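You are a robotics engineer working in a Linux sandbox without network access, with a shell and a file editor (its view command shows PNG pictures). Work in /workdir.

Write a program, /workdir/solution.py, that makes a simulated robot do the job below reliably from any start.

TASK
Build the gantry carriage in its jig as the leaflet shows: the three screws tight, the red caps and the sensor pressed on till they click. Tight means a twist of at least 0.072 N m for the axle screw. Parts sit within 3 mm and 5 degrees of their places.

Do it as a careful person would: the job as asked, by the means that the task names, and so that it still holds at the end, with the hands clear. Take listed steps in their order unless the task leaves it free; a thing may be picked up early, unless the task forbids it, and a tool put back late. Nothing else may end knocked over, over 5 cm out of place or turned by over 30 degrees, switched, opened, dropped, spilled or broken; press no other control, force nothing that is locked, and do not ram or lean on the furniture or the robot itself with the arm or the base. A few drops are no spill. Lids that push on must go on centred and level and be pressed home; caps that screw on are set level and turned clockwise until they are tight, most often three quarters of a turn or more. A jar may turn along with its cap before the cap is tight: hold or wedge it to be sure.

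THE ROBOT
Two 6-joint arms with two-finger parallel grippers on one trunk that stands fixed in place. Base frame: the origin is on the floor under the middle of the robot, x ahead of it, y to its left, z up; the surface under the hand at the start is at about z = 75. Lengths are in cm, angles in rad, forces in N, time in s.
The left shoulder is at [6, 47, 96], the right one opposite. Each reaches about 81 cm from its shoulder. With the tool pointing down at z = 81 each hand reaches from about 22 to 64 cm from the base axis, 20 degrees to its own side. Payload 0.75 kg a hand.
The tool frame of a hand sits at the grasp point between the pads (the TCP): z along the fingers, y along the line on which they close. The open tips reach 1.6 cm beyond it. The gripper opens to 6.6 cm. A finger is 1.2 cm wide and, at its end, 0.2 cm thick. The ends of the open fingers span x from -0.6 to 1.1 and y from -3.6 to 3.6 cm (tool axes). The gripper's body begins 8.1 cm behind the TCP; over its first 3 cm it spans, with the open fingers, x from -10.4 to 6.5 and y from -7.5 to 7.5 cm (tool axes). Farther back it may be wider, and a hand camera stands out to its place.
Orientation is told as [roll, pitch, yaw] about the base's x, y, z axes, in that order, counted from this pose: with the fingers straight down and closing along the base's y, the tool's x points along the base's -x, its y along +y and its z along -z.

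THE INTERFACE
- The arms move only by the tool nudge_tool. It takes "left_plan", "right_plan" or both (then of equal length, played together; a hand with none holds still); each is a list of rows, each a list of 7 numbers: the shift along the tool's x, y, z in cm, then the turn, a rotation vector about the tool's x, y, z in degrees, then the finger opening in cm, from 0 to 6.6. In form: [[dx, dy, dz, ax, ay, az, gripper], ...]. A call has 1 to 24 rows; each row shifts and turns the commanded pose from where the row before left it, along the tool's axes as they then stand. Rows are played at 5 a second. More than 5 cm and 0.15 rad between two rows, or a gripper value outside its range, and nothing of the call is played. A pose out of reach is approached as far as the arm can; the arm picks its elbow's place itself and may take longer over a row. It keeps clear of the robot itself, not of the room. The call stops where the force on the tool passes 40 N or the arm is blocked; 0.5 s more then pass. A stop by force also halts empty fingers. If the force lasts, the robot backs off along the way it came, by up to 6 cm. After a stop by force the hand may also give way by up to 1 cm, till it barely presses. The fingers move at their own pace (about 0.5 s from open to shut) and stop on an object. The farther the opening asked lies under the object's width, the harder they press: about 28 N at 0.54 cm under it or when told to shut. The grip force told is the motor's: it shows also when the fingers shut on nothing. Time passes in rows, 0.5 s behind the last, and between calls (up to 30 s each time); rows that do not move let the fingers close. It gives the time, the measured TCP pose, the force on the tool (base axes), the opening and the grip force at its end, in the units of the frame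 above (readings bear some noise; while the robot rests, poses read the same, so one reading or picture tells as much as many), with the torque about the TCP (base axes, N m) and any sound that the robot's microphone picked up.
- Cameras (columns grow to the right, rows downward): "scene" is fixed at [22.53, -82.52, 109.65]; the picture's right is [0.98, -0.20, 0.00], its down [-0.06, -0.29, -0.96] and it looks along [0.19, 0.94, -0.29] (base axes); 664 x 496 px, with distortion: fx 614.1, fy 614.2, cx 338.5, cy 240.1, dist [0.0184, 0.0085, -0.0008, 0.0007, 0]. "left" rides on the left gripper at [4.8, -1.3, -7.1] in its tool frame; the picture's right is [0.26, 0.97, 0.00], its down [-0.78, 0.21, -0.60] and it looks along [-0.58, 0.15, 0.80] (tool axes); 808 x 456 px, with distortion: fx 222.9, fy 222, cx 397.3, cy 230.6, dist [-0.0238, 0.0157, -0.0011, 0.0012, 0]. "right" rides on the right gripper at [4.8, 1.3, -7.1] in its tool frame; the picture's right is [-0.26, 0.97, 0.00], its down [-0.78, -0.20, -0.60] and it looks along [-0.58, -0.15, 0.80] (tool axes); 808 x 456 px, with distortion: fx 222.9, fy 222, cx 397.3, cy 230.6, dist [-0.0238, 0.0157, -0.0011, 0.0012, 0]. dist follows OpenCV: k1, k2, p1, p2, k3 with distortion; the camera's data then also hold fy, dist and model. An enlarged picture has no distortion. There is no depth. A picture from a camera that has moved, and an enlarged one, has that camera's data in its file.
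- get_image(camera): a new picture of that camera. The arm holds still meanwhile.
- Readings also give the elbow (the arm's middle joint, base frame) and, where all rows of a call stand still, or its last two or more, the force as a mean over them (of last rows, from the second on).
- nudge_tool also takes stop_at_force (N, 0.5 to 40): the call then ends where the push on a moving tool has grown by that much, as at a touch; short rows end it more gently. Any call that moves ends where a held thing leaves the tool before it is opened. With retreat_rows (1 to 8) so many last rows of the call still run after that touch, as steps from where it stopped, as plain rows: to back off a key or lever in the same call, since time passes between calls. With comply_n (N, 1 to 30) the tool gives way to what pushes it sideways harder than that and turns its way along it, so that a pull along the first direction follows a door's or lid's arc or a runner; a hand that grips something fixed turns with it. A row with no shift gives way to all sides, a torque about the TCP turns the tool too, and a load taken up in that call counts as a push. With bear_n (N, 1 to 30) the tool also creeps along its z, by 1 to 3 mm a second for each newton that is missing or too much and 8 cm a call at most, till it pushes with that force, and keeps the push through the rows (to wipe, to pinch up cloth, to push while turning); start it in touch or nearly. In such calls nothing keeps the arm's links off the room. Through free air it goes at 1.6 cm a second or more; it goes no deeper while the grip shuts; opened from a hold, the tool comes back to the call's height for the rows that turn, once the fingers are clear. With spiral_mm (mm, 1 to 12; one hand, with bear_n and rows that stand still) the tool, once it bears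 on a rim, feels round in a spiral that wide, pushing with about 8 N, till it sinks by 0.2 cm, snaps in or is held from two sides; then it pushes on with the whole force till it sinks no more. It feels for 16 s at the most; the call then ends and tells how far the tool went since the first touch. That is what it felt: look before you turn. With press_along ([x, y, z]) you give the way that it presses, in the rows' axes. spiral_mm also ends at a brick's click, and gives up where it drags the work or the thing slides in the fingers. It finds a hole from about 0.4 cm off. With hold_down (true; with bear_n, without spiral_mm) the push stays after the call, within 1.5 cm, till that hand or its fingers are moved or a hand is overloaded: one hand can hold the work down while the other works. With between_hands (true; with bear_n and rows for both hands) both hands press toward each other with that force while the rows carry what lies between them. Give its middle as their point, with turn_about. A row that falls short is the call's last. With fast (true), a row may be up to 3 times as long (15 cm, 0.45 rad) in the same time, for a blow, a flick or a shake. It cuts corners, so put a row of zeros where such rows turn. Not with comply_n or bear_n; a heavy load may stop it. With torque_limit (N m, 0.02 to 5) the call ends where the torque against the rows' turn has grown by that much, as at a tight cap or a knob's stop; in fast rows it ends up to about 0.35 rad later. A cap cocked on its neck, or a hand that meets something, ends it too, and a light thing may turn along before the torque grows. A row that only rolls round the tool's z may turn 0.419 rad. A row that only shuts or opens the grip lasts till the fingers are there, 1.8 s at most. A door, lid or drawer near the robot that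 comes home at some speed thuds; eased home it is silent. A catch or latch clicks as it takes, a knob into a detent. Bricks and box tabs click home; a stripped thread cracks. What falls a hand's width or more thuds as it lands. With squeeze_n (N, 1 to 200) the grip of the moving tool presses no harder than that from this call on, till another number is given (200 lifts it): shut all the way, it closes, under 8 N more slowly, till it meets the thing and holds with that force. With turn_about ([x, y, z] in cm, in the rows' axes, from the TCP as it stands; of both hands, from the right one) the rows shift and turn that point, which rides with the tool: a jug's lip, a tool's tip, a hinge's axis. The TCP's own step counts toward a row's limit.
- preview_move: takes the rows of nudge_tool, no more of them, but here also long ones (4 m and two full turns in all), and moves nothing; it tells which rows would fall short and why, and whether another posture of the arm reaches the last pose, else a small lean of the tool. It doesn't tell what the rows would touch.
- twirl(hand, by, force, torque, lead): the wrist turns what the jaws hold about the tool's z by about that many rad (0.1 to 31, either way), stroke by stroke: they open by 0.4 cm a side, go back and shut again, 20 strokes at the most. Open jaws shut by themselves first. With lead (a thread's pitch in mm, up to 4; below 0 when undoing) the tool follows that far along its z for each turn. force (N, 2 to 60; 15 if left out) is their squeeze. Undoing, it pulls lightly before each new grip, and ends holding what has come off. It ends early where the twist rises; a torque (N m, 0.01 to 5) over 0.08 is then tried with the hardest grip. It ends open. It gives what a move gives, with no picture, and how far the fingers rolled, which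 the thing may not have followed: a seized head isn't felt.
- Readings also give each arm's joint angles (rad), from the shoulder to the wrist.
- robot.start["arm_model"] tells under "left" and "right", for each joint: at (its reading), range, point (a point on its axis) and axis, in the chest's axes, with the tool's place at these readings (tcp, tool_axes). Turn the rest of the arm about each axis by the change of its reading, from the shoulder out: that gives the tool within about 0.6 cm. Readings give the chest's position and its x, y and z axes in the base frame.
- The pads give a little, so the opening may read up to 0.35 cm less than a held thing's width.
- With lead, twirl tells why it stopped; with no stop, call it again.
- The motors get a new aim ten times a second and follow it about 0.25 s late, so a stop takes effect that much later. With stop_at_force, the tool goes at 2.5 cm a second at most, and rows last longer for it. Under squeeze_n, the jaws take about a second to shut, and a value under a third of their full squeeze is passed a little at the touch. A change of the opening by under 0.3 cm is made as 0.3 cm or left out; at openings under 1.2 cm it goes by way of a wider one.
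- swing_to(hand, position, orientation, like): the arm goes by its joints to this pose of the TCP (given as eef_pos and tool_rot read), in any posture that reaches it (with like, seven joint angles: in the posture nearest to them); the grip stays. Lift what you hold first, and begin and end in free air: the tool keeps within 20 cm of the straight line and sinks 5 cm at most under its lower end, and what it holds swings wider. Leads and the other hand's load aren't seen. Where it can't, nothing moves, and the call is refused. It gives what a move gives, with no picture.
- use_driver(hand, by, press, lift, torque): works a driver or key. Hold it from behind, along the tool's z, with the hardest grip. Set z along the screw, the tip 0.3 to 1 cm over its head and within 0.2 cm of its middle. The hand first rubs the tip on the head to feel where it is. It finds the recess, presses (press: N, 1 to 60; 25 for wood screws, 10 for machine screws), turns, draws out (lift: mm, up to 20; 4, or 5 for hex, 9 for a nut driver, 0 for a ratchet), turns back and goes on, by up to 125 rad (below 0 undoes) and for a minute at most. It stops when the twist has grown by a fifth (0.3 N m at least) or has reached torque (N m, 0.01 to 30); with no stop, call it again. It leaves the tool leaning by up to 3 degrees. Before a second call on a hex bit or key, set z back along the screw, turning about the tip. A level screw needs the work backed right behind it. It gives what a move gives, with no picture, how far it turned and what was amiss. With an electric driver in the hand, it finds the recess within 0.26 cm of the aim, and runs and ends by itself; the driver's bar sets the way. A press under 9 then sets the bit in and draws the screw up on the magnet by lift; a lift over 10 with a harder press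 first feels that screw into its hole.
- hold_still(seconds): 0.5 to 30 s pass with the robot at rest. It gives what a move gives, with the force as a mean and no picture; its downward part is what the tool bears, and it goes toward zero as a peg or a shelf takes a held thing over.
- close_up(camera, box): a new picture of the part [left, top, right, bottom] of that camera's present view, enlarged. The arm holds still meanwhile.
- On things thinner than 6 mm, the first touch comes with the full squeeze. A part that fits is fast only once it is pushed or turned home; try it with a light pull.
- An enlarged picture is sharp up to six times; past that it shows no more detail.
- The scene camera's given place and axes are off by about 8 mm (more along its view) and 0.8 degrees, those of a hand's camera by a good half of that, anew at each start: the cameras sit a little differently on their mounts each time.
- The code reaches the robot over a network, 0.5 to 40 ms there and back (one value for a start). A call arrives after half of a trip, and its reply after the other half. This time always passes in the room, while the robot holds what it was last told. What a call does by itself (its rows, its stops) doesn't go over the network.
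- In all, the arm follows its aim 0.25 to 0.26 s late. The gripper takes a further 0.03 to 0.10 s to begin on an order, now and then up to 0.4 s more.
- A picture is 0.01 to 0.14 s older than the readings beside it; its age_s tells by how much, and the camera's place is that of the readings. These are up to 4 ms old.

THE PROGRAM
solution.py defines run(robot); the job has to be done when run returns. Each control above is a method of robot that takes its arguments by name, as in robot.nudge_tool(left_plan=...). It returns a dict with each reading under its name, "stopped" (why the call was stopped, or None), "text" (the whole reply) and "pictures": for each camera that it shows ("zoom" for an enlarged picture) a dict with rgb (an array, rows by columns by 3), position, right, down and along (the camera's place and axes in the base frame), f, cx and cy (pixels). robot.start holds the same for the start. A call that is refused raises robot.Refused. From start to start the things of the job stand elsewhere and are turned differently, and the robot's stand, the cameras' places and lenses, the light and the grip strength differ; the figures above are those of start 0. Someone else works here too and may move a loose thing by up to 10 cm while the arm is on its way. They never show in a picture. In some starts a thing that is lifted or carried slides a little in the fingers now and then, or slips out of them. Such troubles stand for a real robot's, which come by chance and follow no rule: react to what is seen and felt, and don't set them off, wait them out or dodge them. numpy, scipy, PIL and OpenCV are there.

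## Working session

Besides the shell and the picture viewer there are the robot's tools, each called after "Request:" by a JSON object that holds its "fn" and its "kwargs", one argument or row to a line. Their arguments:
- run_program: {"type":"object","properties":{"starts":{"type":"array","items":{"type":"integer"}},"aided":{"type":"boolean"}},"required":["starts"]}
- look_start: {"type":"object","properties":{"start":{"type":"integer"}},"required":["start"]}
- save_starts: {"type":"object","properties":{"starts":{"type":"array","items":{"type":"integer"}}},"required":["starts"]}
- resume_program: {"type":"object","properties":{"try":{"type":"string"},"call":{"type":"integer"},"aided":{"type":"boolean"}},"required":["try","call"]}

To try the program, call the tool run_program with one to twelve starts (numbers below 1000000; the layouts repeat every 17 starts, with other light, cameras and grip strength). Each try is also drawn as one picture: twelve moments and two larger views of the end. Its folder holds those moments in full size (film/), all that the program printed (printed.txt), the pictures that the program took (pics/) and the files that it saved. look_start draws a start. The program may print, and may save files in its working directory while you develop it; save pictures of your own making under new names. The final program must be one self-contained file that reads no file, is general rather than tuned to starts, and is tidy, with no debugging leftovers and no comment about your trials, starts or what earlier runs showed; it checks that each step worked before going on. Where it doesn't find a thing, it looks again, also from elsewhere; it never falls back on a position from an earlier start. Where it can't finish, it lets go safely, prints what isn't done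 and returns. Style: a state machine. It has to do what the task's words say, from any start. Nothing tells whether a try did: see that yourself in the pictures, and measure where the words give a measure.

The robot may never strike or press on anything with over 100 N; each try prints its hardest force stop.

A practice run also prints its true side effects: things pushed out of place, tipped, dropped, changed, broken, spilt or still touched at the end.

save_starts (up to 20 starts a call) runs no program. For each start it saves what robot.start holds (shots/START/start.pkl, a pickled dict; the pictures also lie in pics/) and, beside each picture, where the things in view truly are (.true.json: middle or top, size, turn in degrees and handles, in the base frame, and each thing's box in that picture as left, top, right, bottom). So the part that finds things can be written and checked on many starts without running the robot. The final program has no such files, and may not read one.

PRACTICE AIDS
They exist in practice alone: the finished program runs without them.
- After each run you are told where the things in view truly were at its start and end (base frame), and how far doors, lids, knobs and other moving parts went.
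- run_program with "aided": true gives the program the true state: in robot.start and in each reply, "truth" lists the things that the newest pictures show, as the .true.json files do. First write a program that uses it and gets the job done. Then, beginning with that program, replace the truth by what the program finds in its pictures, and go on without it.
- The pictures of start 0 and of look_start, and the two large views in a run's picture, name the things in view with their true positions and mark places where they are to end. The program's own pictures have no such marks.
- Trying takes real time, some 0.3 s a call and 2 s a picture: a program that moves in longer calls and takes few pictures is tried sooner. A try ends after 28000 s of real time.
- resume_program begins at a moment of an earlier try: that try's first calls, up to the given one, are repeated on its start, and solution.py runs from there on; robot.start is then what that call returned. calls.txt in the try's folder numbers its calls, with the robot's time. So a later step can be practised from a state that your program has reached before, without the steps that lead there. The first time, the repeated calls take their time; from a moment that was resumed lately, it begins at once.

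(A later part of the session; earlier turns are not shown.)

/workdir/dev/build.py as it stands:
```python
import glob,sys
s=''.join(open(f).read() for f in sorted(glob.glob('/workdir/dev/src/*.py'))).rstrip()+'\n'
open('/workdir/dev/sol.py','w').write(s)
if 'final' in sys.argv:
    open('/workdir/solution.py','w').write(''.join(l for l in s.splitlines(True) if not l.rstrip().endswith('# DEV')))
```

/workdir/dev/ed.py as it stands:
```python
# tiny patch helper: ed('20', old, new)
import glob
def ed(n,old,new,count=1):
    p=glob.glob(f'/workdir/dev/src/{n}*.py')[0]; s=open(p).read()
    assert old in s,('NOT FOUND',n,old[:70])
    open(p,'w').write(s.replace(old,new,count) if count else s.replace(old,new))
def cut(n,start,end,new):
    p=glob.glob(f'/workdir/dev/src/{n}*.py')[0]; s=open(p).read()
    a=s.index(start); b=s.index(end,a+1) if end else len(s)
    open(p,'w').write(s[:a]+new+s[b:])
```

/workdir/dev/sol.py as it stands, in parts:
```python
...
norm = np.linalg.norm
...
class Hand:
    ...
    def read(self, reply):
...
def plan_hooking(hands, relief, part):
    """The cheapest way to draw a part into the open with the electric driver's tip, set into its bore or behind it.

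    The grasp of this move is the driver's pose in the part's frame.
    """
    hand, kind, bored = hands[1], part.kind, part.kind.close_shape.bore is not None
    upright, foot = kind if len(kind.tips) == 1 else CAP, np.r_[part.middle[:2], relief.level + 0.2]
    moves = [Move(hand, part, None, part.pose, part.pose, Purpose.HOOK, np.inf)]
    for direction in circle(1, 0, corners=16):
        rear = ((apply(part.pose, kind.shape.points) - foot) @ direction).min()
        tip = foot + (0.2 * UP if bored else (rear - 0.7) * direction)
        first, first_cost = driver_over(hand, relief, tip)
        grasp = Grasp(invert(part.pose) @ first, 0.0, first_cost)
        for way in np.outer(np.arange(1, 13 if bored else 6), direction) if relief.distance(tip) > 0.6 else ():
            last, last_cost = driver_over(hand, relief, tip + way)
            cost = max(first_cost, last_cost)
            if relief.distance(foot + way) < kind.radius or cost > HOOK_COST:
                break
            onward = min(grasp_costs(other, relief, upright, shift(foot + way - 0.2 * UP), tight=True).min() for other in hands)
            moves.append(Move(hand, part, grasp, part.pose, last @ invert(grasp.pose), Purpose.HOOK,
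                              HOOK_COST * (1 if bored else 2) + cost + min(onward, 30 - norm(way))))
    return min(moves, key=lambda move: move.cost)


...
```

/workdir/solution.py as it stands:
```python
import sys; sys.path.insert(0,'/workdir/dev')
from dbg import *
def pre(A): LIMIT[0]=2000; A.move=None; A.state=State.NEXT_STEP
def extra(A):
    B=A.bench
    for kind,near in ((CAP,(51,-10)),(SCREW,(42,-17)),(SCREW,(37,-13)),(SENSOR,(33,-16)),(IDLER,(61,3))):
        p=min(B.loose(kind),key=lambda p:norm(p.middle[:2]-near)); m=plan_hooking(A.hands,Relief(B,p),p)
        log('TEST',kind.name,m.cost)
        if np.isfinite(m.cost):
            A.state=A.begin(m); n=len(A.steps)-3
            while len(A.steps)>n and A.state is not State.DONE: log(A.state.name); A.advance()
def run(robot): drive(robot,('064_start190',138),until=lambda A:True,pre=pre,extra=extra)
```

Request:
{"fn": "resume_program", "kwargs": {
  "try": "064_start190",
  "call": 138
}}

```text
start 190: the program ran to its end; ended at 355 s after 185 calls; force stops 0; side effects: none; picture: runs/066_start190/film.png
truly, at the start (base frame, cm): round spacer middle [41.9, -12.4, 75.5], turned -148.0 degrees; round spacer middle [50.8, 17.1, 75.5], turned 27.0 degrees; hexagon spacer middle [63.4, 15.4, 75.5], turned -120.0 degrees; round spacer middle [55.9, -5.3, 75.5], turned -27.0 degrees; round spacer middle [36.8, 34.9, 75.5], turned -85.0 degrees; hexagon spacer middle [61.6, 26.4, 75.5], turned 136.0 degrees; guide wheel middle [61.3, -7.4, 75.5], turned -99.0 degrees; guide wheel middle [60.2, 34.3, 75.5], turned 3.0 degrees; guide wheel middle [60.3, 10.2, 75.5], turned 166.0 degrees; tool plate middle [40.2, 25.1, 76.6], turned -176.0 degrees; belt idler middle [35.2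, -27.6, 75.7], turned 113.0 degrees; belt idler middle [60.7, 2.8, 75.7], turned -113.0 degrees; axle screw middle [31.1, 8.4, 75.3], turned -103.0 degrees; axle screw middle [37.1, -13.0, 75.3], turned -38.0 degrees; axle screw middle [42.2, -17.0, 75.3], turned 132.0 degrees; idler cap middle [51.0, -10.2, 75.5], turned 49.0 degrees
truly, at the end (base frame, cm): round spacer middle [41.9, -12.4, 75.5], turned -148.0 degrees; round spacer middle [50.8, 17.1, 75.5], turned 27.0 degrees; hexagon spacer middle [63.4, 15.4, 75.5], turned -120.0 degrees; round spacer middle [55.9, -5.3, 75.5], turned -27.0 degrees; round spacer middle [36.8, 34.9, 75.5], turned -85.0 degrees; guide wheel middle [61.3, -7.4, 75.5], turned -99.0 degrees; guide wheel middle [60.3, 10.2, 75.5], turned 166.0 degrees; tool plate middle [40.2, 25.1, 76.6], turned -176.0 degrees; belt idler middle [35.2, -27.6, 75.7], turned 113.0 degrees; belt idler middle [53.7, 9.8, 75.7], turned -97.0 degrees; axle screw middle [31.1, 8.4, 75.3], turned -103.0 degrees; axle screw middle [37.6, -12.6, 75.3], turned -35.0 degrees; axle screw middle [42.2, -16.7, 75.3], turned 127.0 degrees; idler cap middle [50.9, -8.9, 75.5], turned 51.0 degrees; idler cap middle [35.8, -21.7, 75.5], turned -166.0 degrees; home sensor middle [32.7, -16.1, 75.8], turned 107.0 degrees
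left 24 NEXT_STEP calls 323 cpu 15 wall 193 recov 0 | STEP_DONE
```

```bash
cd /workdir; grep -v "  step\|pic #\|wobble" runs/066_start190/log.txt | cut -c1-170
```

```text
EXTRA call 138
TEST idler cap 26.004347298404255
    move HOOK idler cap 26.0 [50.73 -9.9  75.09] [50.69 -7.9  75.09]
NEXT_STEP
TAKE_DRIVER
      way [[29.0, -45.0, 103.0], [44.0, -20.0, 94.0], [49.0, -15.0, 92.0]] 3.5
    driver 0.99 [-2.89 -1.23 -1.66] [-0.15 -0.09 -0.54]
    gripped 4.17 [-0.57  1.26  0.04]
LIFT_DRIVER
    driver 0.97 [ 0.99  1.27 -0.12] [ 0.36 -0.67 -0.02]
STEP_DONE
NEXT_STEP
HOOK
      way [[49.0, -15.0, 100.0], [45.0, -16.0, 97.0], [50.0, -11.0, 94.0]] 3.5
    driver 0.85 [-0.1   0.19  0.01] [ 0.05  0.06 -0.02]
    confirmed 0.97 [ 0.48 -2.07  1.26]
    hooked [-2.58  1.9   0.2 ] [-3.7 -6.6  0. ]
    confirmed 0.44 [ 0.03 -7.13 -2.71]
STEP_DONE
NEXT_STEP
RETURN_DRIVER
      way [[45.0, -14.0, 97.0], [48.0, -15.0, 100.0], [48.0, -15.0, 100.0]] 3.5
    driver 0.98 [-0.01 -0.27 -0.01] [-0.07 -0.02  0.02]
    driver 0.96 [-2.37 -1.01 -1.74] [ 0.15 -0.62 -0.06]
STEP_DONE
TEST axle screw 25.072857994516575
    move HOOK axle screw 25.1 [ 41.18 -17.    75.31] [ 41.55 -16.08  75.31]
NEXT_STEP
TAKE_DRIVER
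      way [[48.0, -15.0, 92.0], [49.0, -15.0, 92.0], [49.0, -15.0, 92.0]] 3.5
    driver 0.98 [-2.24 -1.27 -1.76] [ 0.15 -0.59 -0.29]
    gripped 4.17 [ 0.34 -0.34  2.11]
LIFT_DRIVER
    driver 0.98 [ 1.22 -0.18 -0.12] [-0.12 -0.7   0.33]
STEP_DONE
NEXT_STEP
HOOK
      way [[48.0, -15.0, 99.0], [41.0, -18.0, 94.0], [41.0, -18.0, 94.0]] 3.5
    driver 0.86 [-0.26 -0.01  0.02] [-0.03  0.12  0.35]
    confirmed 0.97 [0.58 0.19 0.  ]
    hooked [-0.04 -0.17 -0.58] [-1.6 -3.5 -1.1]
    confirmed 0.98 [-3.68 -5.91  0.  ]
STEP_DONE
NEXT_STEP
RETURN_DRIVER
      way [[41.0, -17.0, 94.0], [48.0, -15.0, 99.0], [48.0, -15.0, 99.0]] 3.5
    driver 0.96 [ 0.14  0.05 -0.02] [ 0.01 -0.06 -0.18]
    driver 0.99 [-3.09 -0.84 -1.55] [ 1.05  0.15 -0.32]
STEP_DONE
TEST axle screw 25.046585876070612
    move HOOK axle screw 25.0 [ 37.69 -12.77  75.31] [ 38.4  -12.06  75.31]
NEXT_STEP
TAKE_DRIVER
      way [[48.0, -15.0, 92.0], [49.0, -15.0, 92.0], [49.0, -15.0, 92.0]] 3.5
    driver 0.99 [-3.23 -0.39 -1.82] [ 1.06  0.22 -0.58]
    gripped 4.17 [-0.02  0.59  0.46]
LIFT_DRIVER
    driver 0.94 [0.85 0.57 0.03] [ 0.13 -0.47  0.09]
STEP_DONE
NEXT_STEP
HOOK
      way [[48.0, -15.0, 100.0], [35.0, -14.0, 94.0], [35.0, -14.0, 94.0]] 3.5
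    driver 0.96 [-0.21  0.21 -0.02] [0.04 0.09 0.19]
    confirmed 0.97 [-0.02  0.63  0.  ]
    hooked [-0.71  0.68 -0.76] [-2.9 -5.8  0.6]
    confirmed 0.97 [-2.89 -3.44  0.  ]
STEP_DONE
NEXT_STEP
RETURN_DRIVER
      way [[36.0, -13.0, 94.0], [48.0, -15.0, 100.0], [48.0, -15.0, 100.0]] 3.5
    driver 0.95 [ 0.17 -0.15 -0.07] [-0.03 -0.07 -0.1 ]
    driver 1.00 [-2.57 -0.47 -1.45] [ 1.14  0.58 -0.59]
STEP_DONE
TEST home sensor 24.924992610371326
    move HOOK home sensor 24.9 [ 33.86 -16.54  75.87] [ 33.11 -15.84  75.87]
NEXT_STEP
TAKE_DRIVER
      way [[49.0, -15.0, 92.0], [49.0, -15.0, 92.0], [49.0, -15.0, 92.0]] 3.5
    driver 1.00 [-2.76 -0.73 -1.75] [ 1.15  0.61 -0.87]
    gripped 4.17 [-0.25 -0.26  0.52]
LIFT_DRIVER
    driver 0.97 [0.71 0.11 0.14] [-0.03 -0.42  0.05]
STEP_DONE
NEXT_STEP
HOOK
      way [[49.0, -15.0, 100.0], [34.0, -18.0, 94.0], [34.0, -18.0, 94.0]] 3.5
    driver 0.97 [-0.28 -0.04 -0.  ] [-0.03  0.12  0.13]
    confirmed 0.63 [0.93 0.89 1.89]
    hooked [-0.5  -2.69 -2.45] [ 0.   0.7 -5.8]
    confirmed 0.63 [2.89 0.15 1.96]
STEP_DONE
NEXT_STEP
RETURN_DRIVER
      way [[33.0, -17.0, 94.0], [49.0, -15.0, 100.0], [49.0, -15.0, 100.0]] 3.5
    driver 0.94 [0.32 0.07 0.08] [ 0.04 -0.09 -0.19]
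    driver 0.98 [-2.69 -0.71 -1.54] [ 1.05 -0.17 -1.37]
STEP_DONE
TEST belt idler 15.764070802203255
    move HOOK belt idler 15.8 [60.61  2.82 75.09] [53.54  9.89 75.09]
NEXT_STEP
TAKE_DRIVER
      way [[49.0, -15.0, 92.0], [49.0, -15.0, 92.0], [49.0, -15.0, 92.0]] 3.5
    driver 0.98 [-3.11 -0.5  -1.75] [ 1.08 -0.14 -1.23]
    gripped 4.17 [-0.46 -0.6   1.15]
LIFT_DRIVER
    driver 0.95 [ 1.16 -0.54 -0.1 ] [-0.25 -0.21  0.04]
STEP_DONE
NEXT_STEP
HOOK
      way [[48.0, -15.0, 99.0], [48.0, -9.0, 97.0], [60.0, 2.0, 94.0]] 3.5
    driver 0.94 [-0.1   0.08 -0.01] [-0.    0.04  0.17]
    confirmed 0.81 [ 0.74  1.26 -2.93]
    hooked [ 0.13 -0.09  1.64] [ -6.5 -11.    1.7]
    confirmed 0.82 [ 0.27 -1.12 -2.21]
STEP_DONE
NEXT_STEP
RETURN_DRIVER
      way [[53.0, 10.0, 94.0], [48.0, -8.0, 100.0], [48.0, -15.0, 100.0]] 3.5
    driver 0.97 [ 0.02 -0.08  0.02] [-0.01 -0.01 -0.05]
    driver 0.98 [-3.11 -0.64 -1.65] [ 1.2   1.53 -1.73]
STEP_DONE
```

```bash
cd /workdir/dev; python3 - <<'E'
from ed import *
ed('70','''HOOK_COST * (1 if bored else 2) + cost + min(onward, 30 - norm(way))))''','''HOOK_COST * (1 if bored else 2) + cost + min(onward, 25) + max(4 - norm(way), 0)))''')
E
python3 build.py; grep -v "# DEV$" sol.py > /tmp/f.py; wc -l /tmp/f.py; awk 'length>120{n++} END{print n}' /tmp/f.py; cat > unused.py <<'E'
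import ast,re,sys,collections
s=open('/tmp/f.py').read(); t=ast.parse(s)
defs=collections.Counter()
for n in ast.walk(t):
    if isinstance(n,(ast.FunctionDef,ast.ClassDef)): defs[n.name]+=1
    elif isinstance(n,ast.Name) and isinstance(n.ctx,ast.Store): defs[n.id]+=1
    elif isinstance(n,ast.Attribute) and isinstance(n.ctx,ast.Store): defs[n.attr]+=1
    elif isinstance(n,ast.alias): defs[n.asname or n.name]+=1
uses={n.id for n in ast.walk(t) if isinstance(n,ast.Name) and isinstance(n.ctx,ast.Load)}|{n.attr for n in ast.walk(t) if isinstance(n,ast.Attribute) and isinstance(n.ctx,ast.Load)}
states={m.lower() for m in re.findall(r'    ([A-Z_]+) = auto',s)}
print('unused',[d for d in defs if d not in uses and d not in states and not d.startswith('__')])
for f in ast.walk(t):
    if isinstance(f,ast.FunctionDef):
        loads={n.id for n in ast.walk(f) if isinstance(n,ast.Name) and isinstance(n.ctx,ast.Load)}
        st={n.id for n in ast.walk(f) if isinstance(n,ast.Name) and isinstance(n.ctx,ast.Store)}|{a.arg for a in f.args.args}
        u=st-loads-{'_','self'}
        if u: print(f.name,u)
        if f.end_lineno-f.lineno>38: print('long',f.name,f.end_lineno-f.lineno)
E
python3 unused.py; grep -n ".\{121,\}" src/*.py | grep -v "# DEV$" | cut -c1-200
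```

```text
2294 /tmp/f.py
44
unused ['run', '_']
long match_screw 51
src/20_shapes.py:134:               (slab(2.4, 3.6, 0.5, 2.6, 0.25, 0.1, (0.2, 0)), 'dark'), (slab(0.7, 1.3, 0.55, STUD_TOP, 0, 0.08, STUD), 'warm')]
src/20_shapes.py:137:              [(oblong(10.3, 12.3, PLATE_TOP, 0.65), 'light')] + [(circle(0.35, PLATE_TOP, post), 'any') for post in POSTS])
src/20_shapes.py:154:DRIVER_SHAPE = Shape([(lathe([(0.07, 0), (0.29, 0.72), (0.29, 2.35)]), 'any'), (lathe([(0.33, 2.31), (0.33, 8.62)]), 'any'),
src/20_shapes.py:156:                      (slab(3.06, 0.78, 9.68, 10.6, 0, 0.04, (-1.53, 0)), 'red'), (rounded_bar(4.17, 11.07, 21.85, 0.6), 'warm')])
src/25_kinds.py:79:                 for side in (-90, 90) for grasp in pinches((0, 0, 0), 2.2, 0.3, LEANS, (90, 270))], (90, 0), (90, 0, 20),
src/30_pictures.py:12:    """The parts of a mask that a disc of this radius sweeps inside it, and a little more. It may jut out of the picture."""
src/30_pictures.py:74:                corners, ahead = self.pixels(apply(pose, solid)), apply(invert(self.camera) @ pose, solid)[:, 2].min() > 0.5
src/30_pictures.py:110:        shadows = [(eye + (points - eye) * (level - eye[2]) / np.minimum(points[:, 2:] - eye[2], 0.3 * (level - eye[2])))[:, :2]
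src/30_pictures.py:115:            cv2.fillConvexPoly(inside, cv2.convexHull((16 * (shadow - corner)[:, ::-1] / cell).astype(np.int32)), 1, 8, 4)
src/30_pictures.py:119:        shown = (self.contains(pixels, 1) & ~self.sample(self.own_fingers | hidden, pixels).astype(bool)).astype(np.float32)
src/30_pictures.py:130:        With a sweep, regions that hold a disc of so many cm are left out, so that things which touch them show by themselves.
src/30_pictures.py:208:        for span in [0] * bool(slide) + [max(round(reach * k), 3, int(2 + blur)) for k in (1, 1, 0.67, 0.5, 0.33, 0, 0)]:
src/30_pictures.py:257:            votes = 2 * cv2.matchTemplate(seen, drawn, cv2.TM_CCORR) - cv2.matchTemplate(shown, drawn ** 2, cv2.TM_CCORR)
src/30_pictures.py:258:            before, after = self.on_level([middle, middle + (np.array(cv2.minMaxLoc(votes)[3]) - 22) / scale], origin(guess)[2])
src/40_hand.py:89:            count = 1 + int(20 * max(norm(steps[:, :3], axis=1).max() / 0.14, norm(steps[:, 3:], axis=1).max() / stride))
src/40_hand.py:149:        """Goes to a nearby goal with the wrist circling, which lets a part find its way. Tells how far short it stays."""
src/50_calibration.py:6:    purple = cv2.morphologyEx(((blue > 1.35 * green) & (red > 1.1 * green)).astype(np.uint8), cv2.MORPH_CLOSE, np.ones((5, 5)))
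src/50_calibration.py:8:        centre, size, angle = cv2.minAreaRect(picture.on_level(outline[:, 0], level + BASE_TOP)[:, :2].astype(np.float32))
src/50_calibration.py:31:            self.jig = self.first_jig = shift([*origin(match.pose)[:2], BENCH_TOP]) @ turn(2, heading(match.pose[:3, 0]))
src/60_bench.py:96:                slide, inside, around = picture.slide_onto(part.kind.shape, part.pose, 1.2, hidden=picture.silhouette(followed))
src/60_bench.py:125:            if picture.colour_name(unknown & picture.silhouette([(kind.shape, guess) for guess in guesses])) != kind.colour:
src/60_bench.py:169:        match = picture.match_screw(guesses, picture.screens() + [thing for thing in things if thing[0] is not SCREW_SHAPE], jig)
src/65_room.py:22:    surface = np.vstack(layers + [cloud(np.vstack([camera, rail, tail]), 0.7, 0.8), cloud(np.outer((-14, -17, -20), UP), 4, 4)])
src/70_plan.py:50:            cost[reached] += np.where(room < -BRUSH * tight, np.inf, 3 * np.clip(1 - room / 1.1, 0, 1) ** 2 - 25 * room * (room < 0))
src/70_plan.py:84:    return costs + sum(2.5 * np.exp(-3 * ((tools - failed)[..., :3, :3] ** 2).sum((2, 3))) for failed in part.failed_grasps)
src/70_plan.py:109:                poses[node] @ kind.symmetries[costs[node][h, :, g].argmin()], Purpose.RELAY if node else Purpose.FIT, totals.min())
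src/70_plan.py:113:    """Grasps across a part from all sides, with the fingertips just off the mat. Those that meet it squarely are best."""
src/70_plan.py:123:        askew = {SCREW: 8 * np.tan(angle) ** 2, SENSOR: 3 * np.sin(2 * angle) ** 2 + np.sin(angle) ** 2}.get(part.kind, 0)
src/70_plan.py:126:            place = np.r_[(low + high)[:2] / 2 + (0.25 * np.sin(pitch), 0), low[2] + 0.1 - (tips @ attitude[2, :3]).min()]
src/70_plan.py:179:            onward = min(grasp_costs(other, relief, upright, shift(foot + way - 0.2 * UP), tight=True).min() for other in hands)
src/80_survey.py:60:            middle = WORK_MIDDLE + [0, 4 * attempt * hand.side, 0] if calibration.jig is None else origin(calibration.jig)
src/85_steps.py:67:        yield Step(f'{IDLER.name} on the {name} pin', State.PLAN, IDLER, shift([*pin, PIN_FOOT]), PIN_TOP - PIN_FOOT, True)
src/90_assembly.py:7:                State.TAKE_DRIVER: 6, State.LIFT_DRIVER: 8, State.AIM_DRIVER: 10, State.RETURN_DRIVER: 4, State.RECOVER: 20}
src/90_assembly.py:204:                    picture.best_match(kind.close_shape, guesses[::len(sways)], sigma, slide=int(0.35 * scale), **options),
src/90_assembly.py:219:        match = picture.best_match(SCREW_SHAPE, lifted(loose, -np.linspace(0, SCREW_TRAVEL, 4)), spread(1, (0.08, 0.08, 0.2)),
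src/90_assembly.py:235:        return self.sight_driver(self.hand.look(), stand @ DRIVER_PLACE, spread((1.5, 1.5, 10), 1.0), [(STAND_BLOCK, stand, 0.1)])
src/90_assembly.py:294:            gone = [part for part in self.bench.loose() if all(step.kind is not part.kind for step in placings[turns[0]:])]
src/90_assembly.py:312:        for planner, limit in ((partial(fitting, relays=False), RELAY_COST + 2), (partial(fitting, relays=True), np.inf),
src/90_assembly.py:355:        return State.SET_DOWN if move.purpose is Purpose.RELAY else State.LAY_PLATE if self.part.kind is PLATE else State.FIT
src/90_assembly.py:508:        hand.follow(hand.arm.solve(lifted(tool, heights[heights >= min(-hand.miss(tool, TIP)[5], heights[-1])])), push=0)
src/90_assembly.py:521:        hand.settle(moved_to(attitude, origin(self.plate @ head) + 1.2 * UP) @ invert(self.in_hand), origin(self.in_hand),
src/90_assembly.py:526:        driver = picture.match(DRIVER_SHAPE, driver, spread((0.3, 0.3, 0.2), 0.03), reach=8, pivot=lifted(driver, 10)).pose
src/90_assembly.py:560:        """Draws a part into the open with the tip of the driver. One that does not show where it should is sought anew."""
src/90_assembly.py:677:    print('Not done: ' + '; '.join(step.name for step in assembly.steps) if assembly.steps else 'The carriage is built.')
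```

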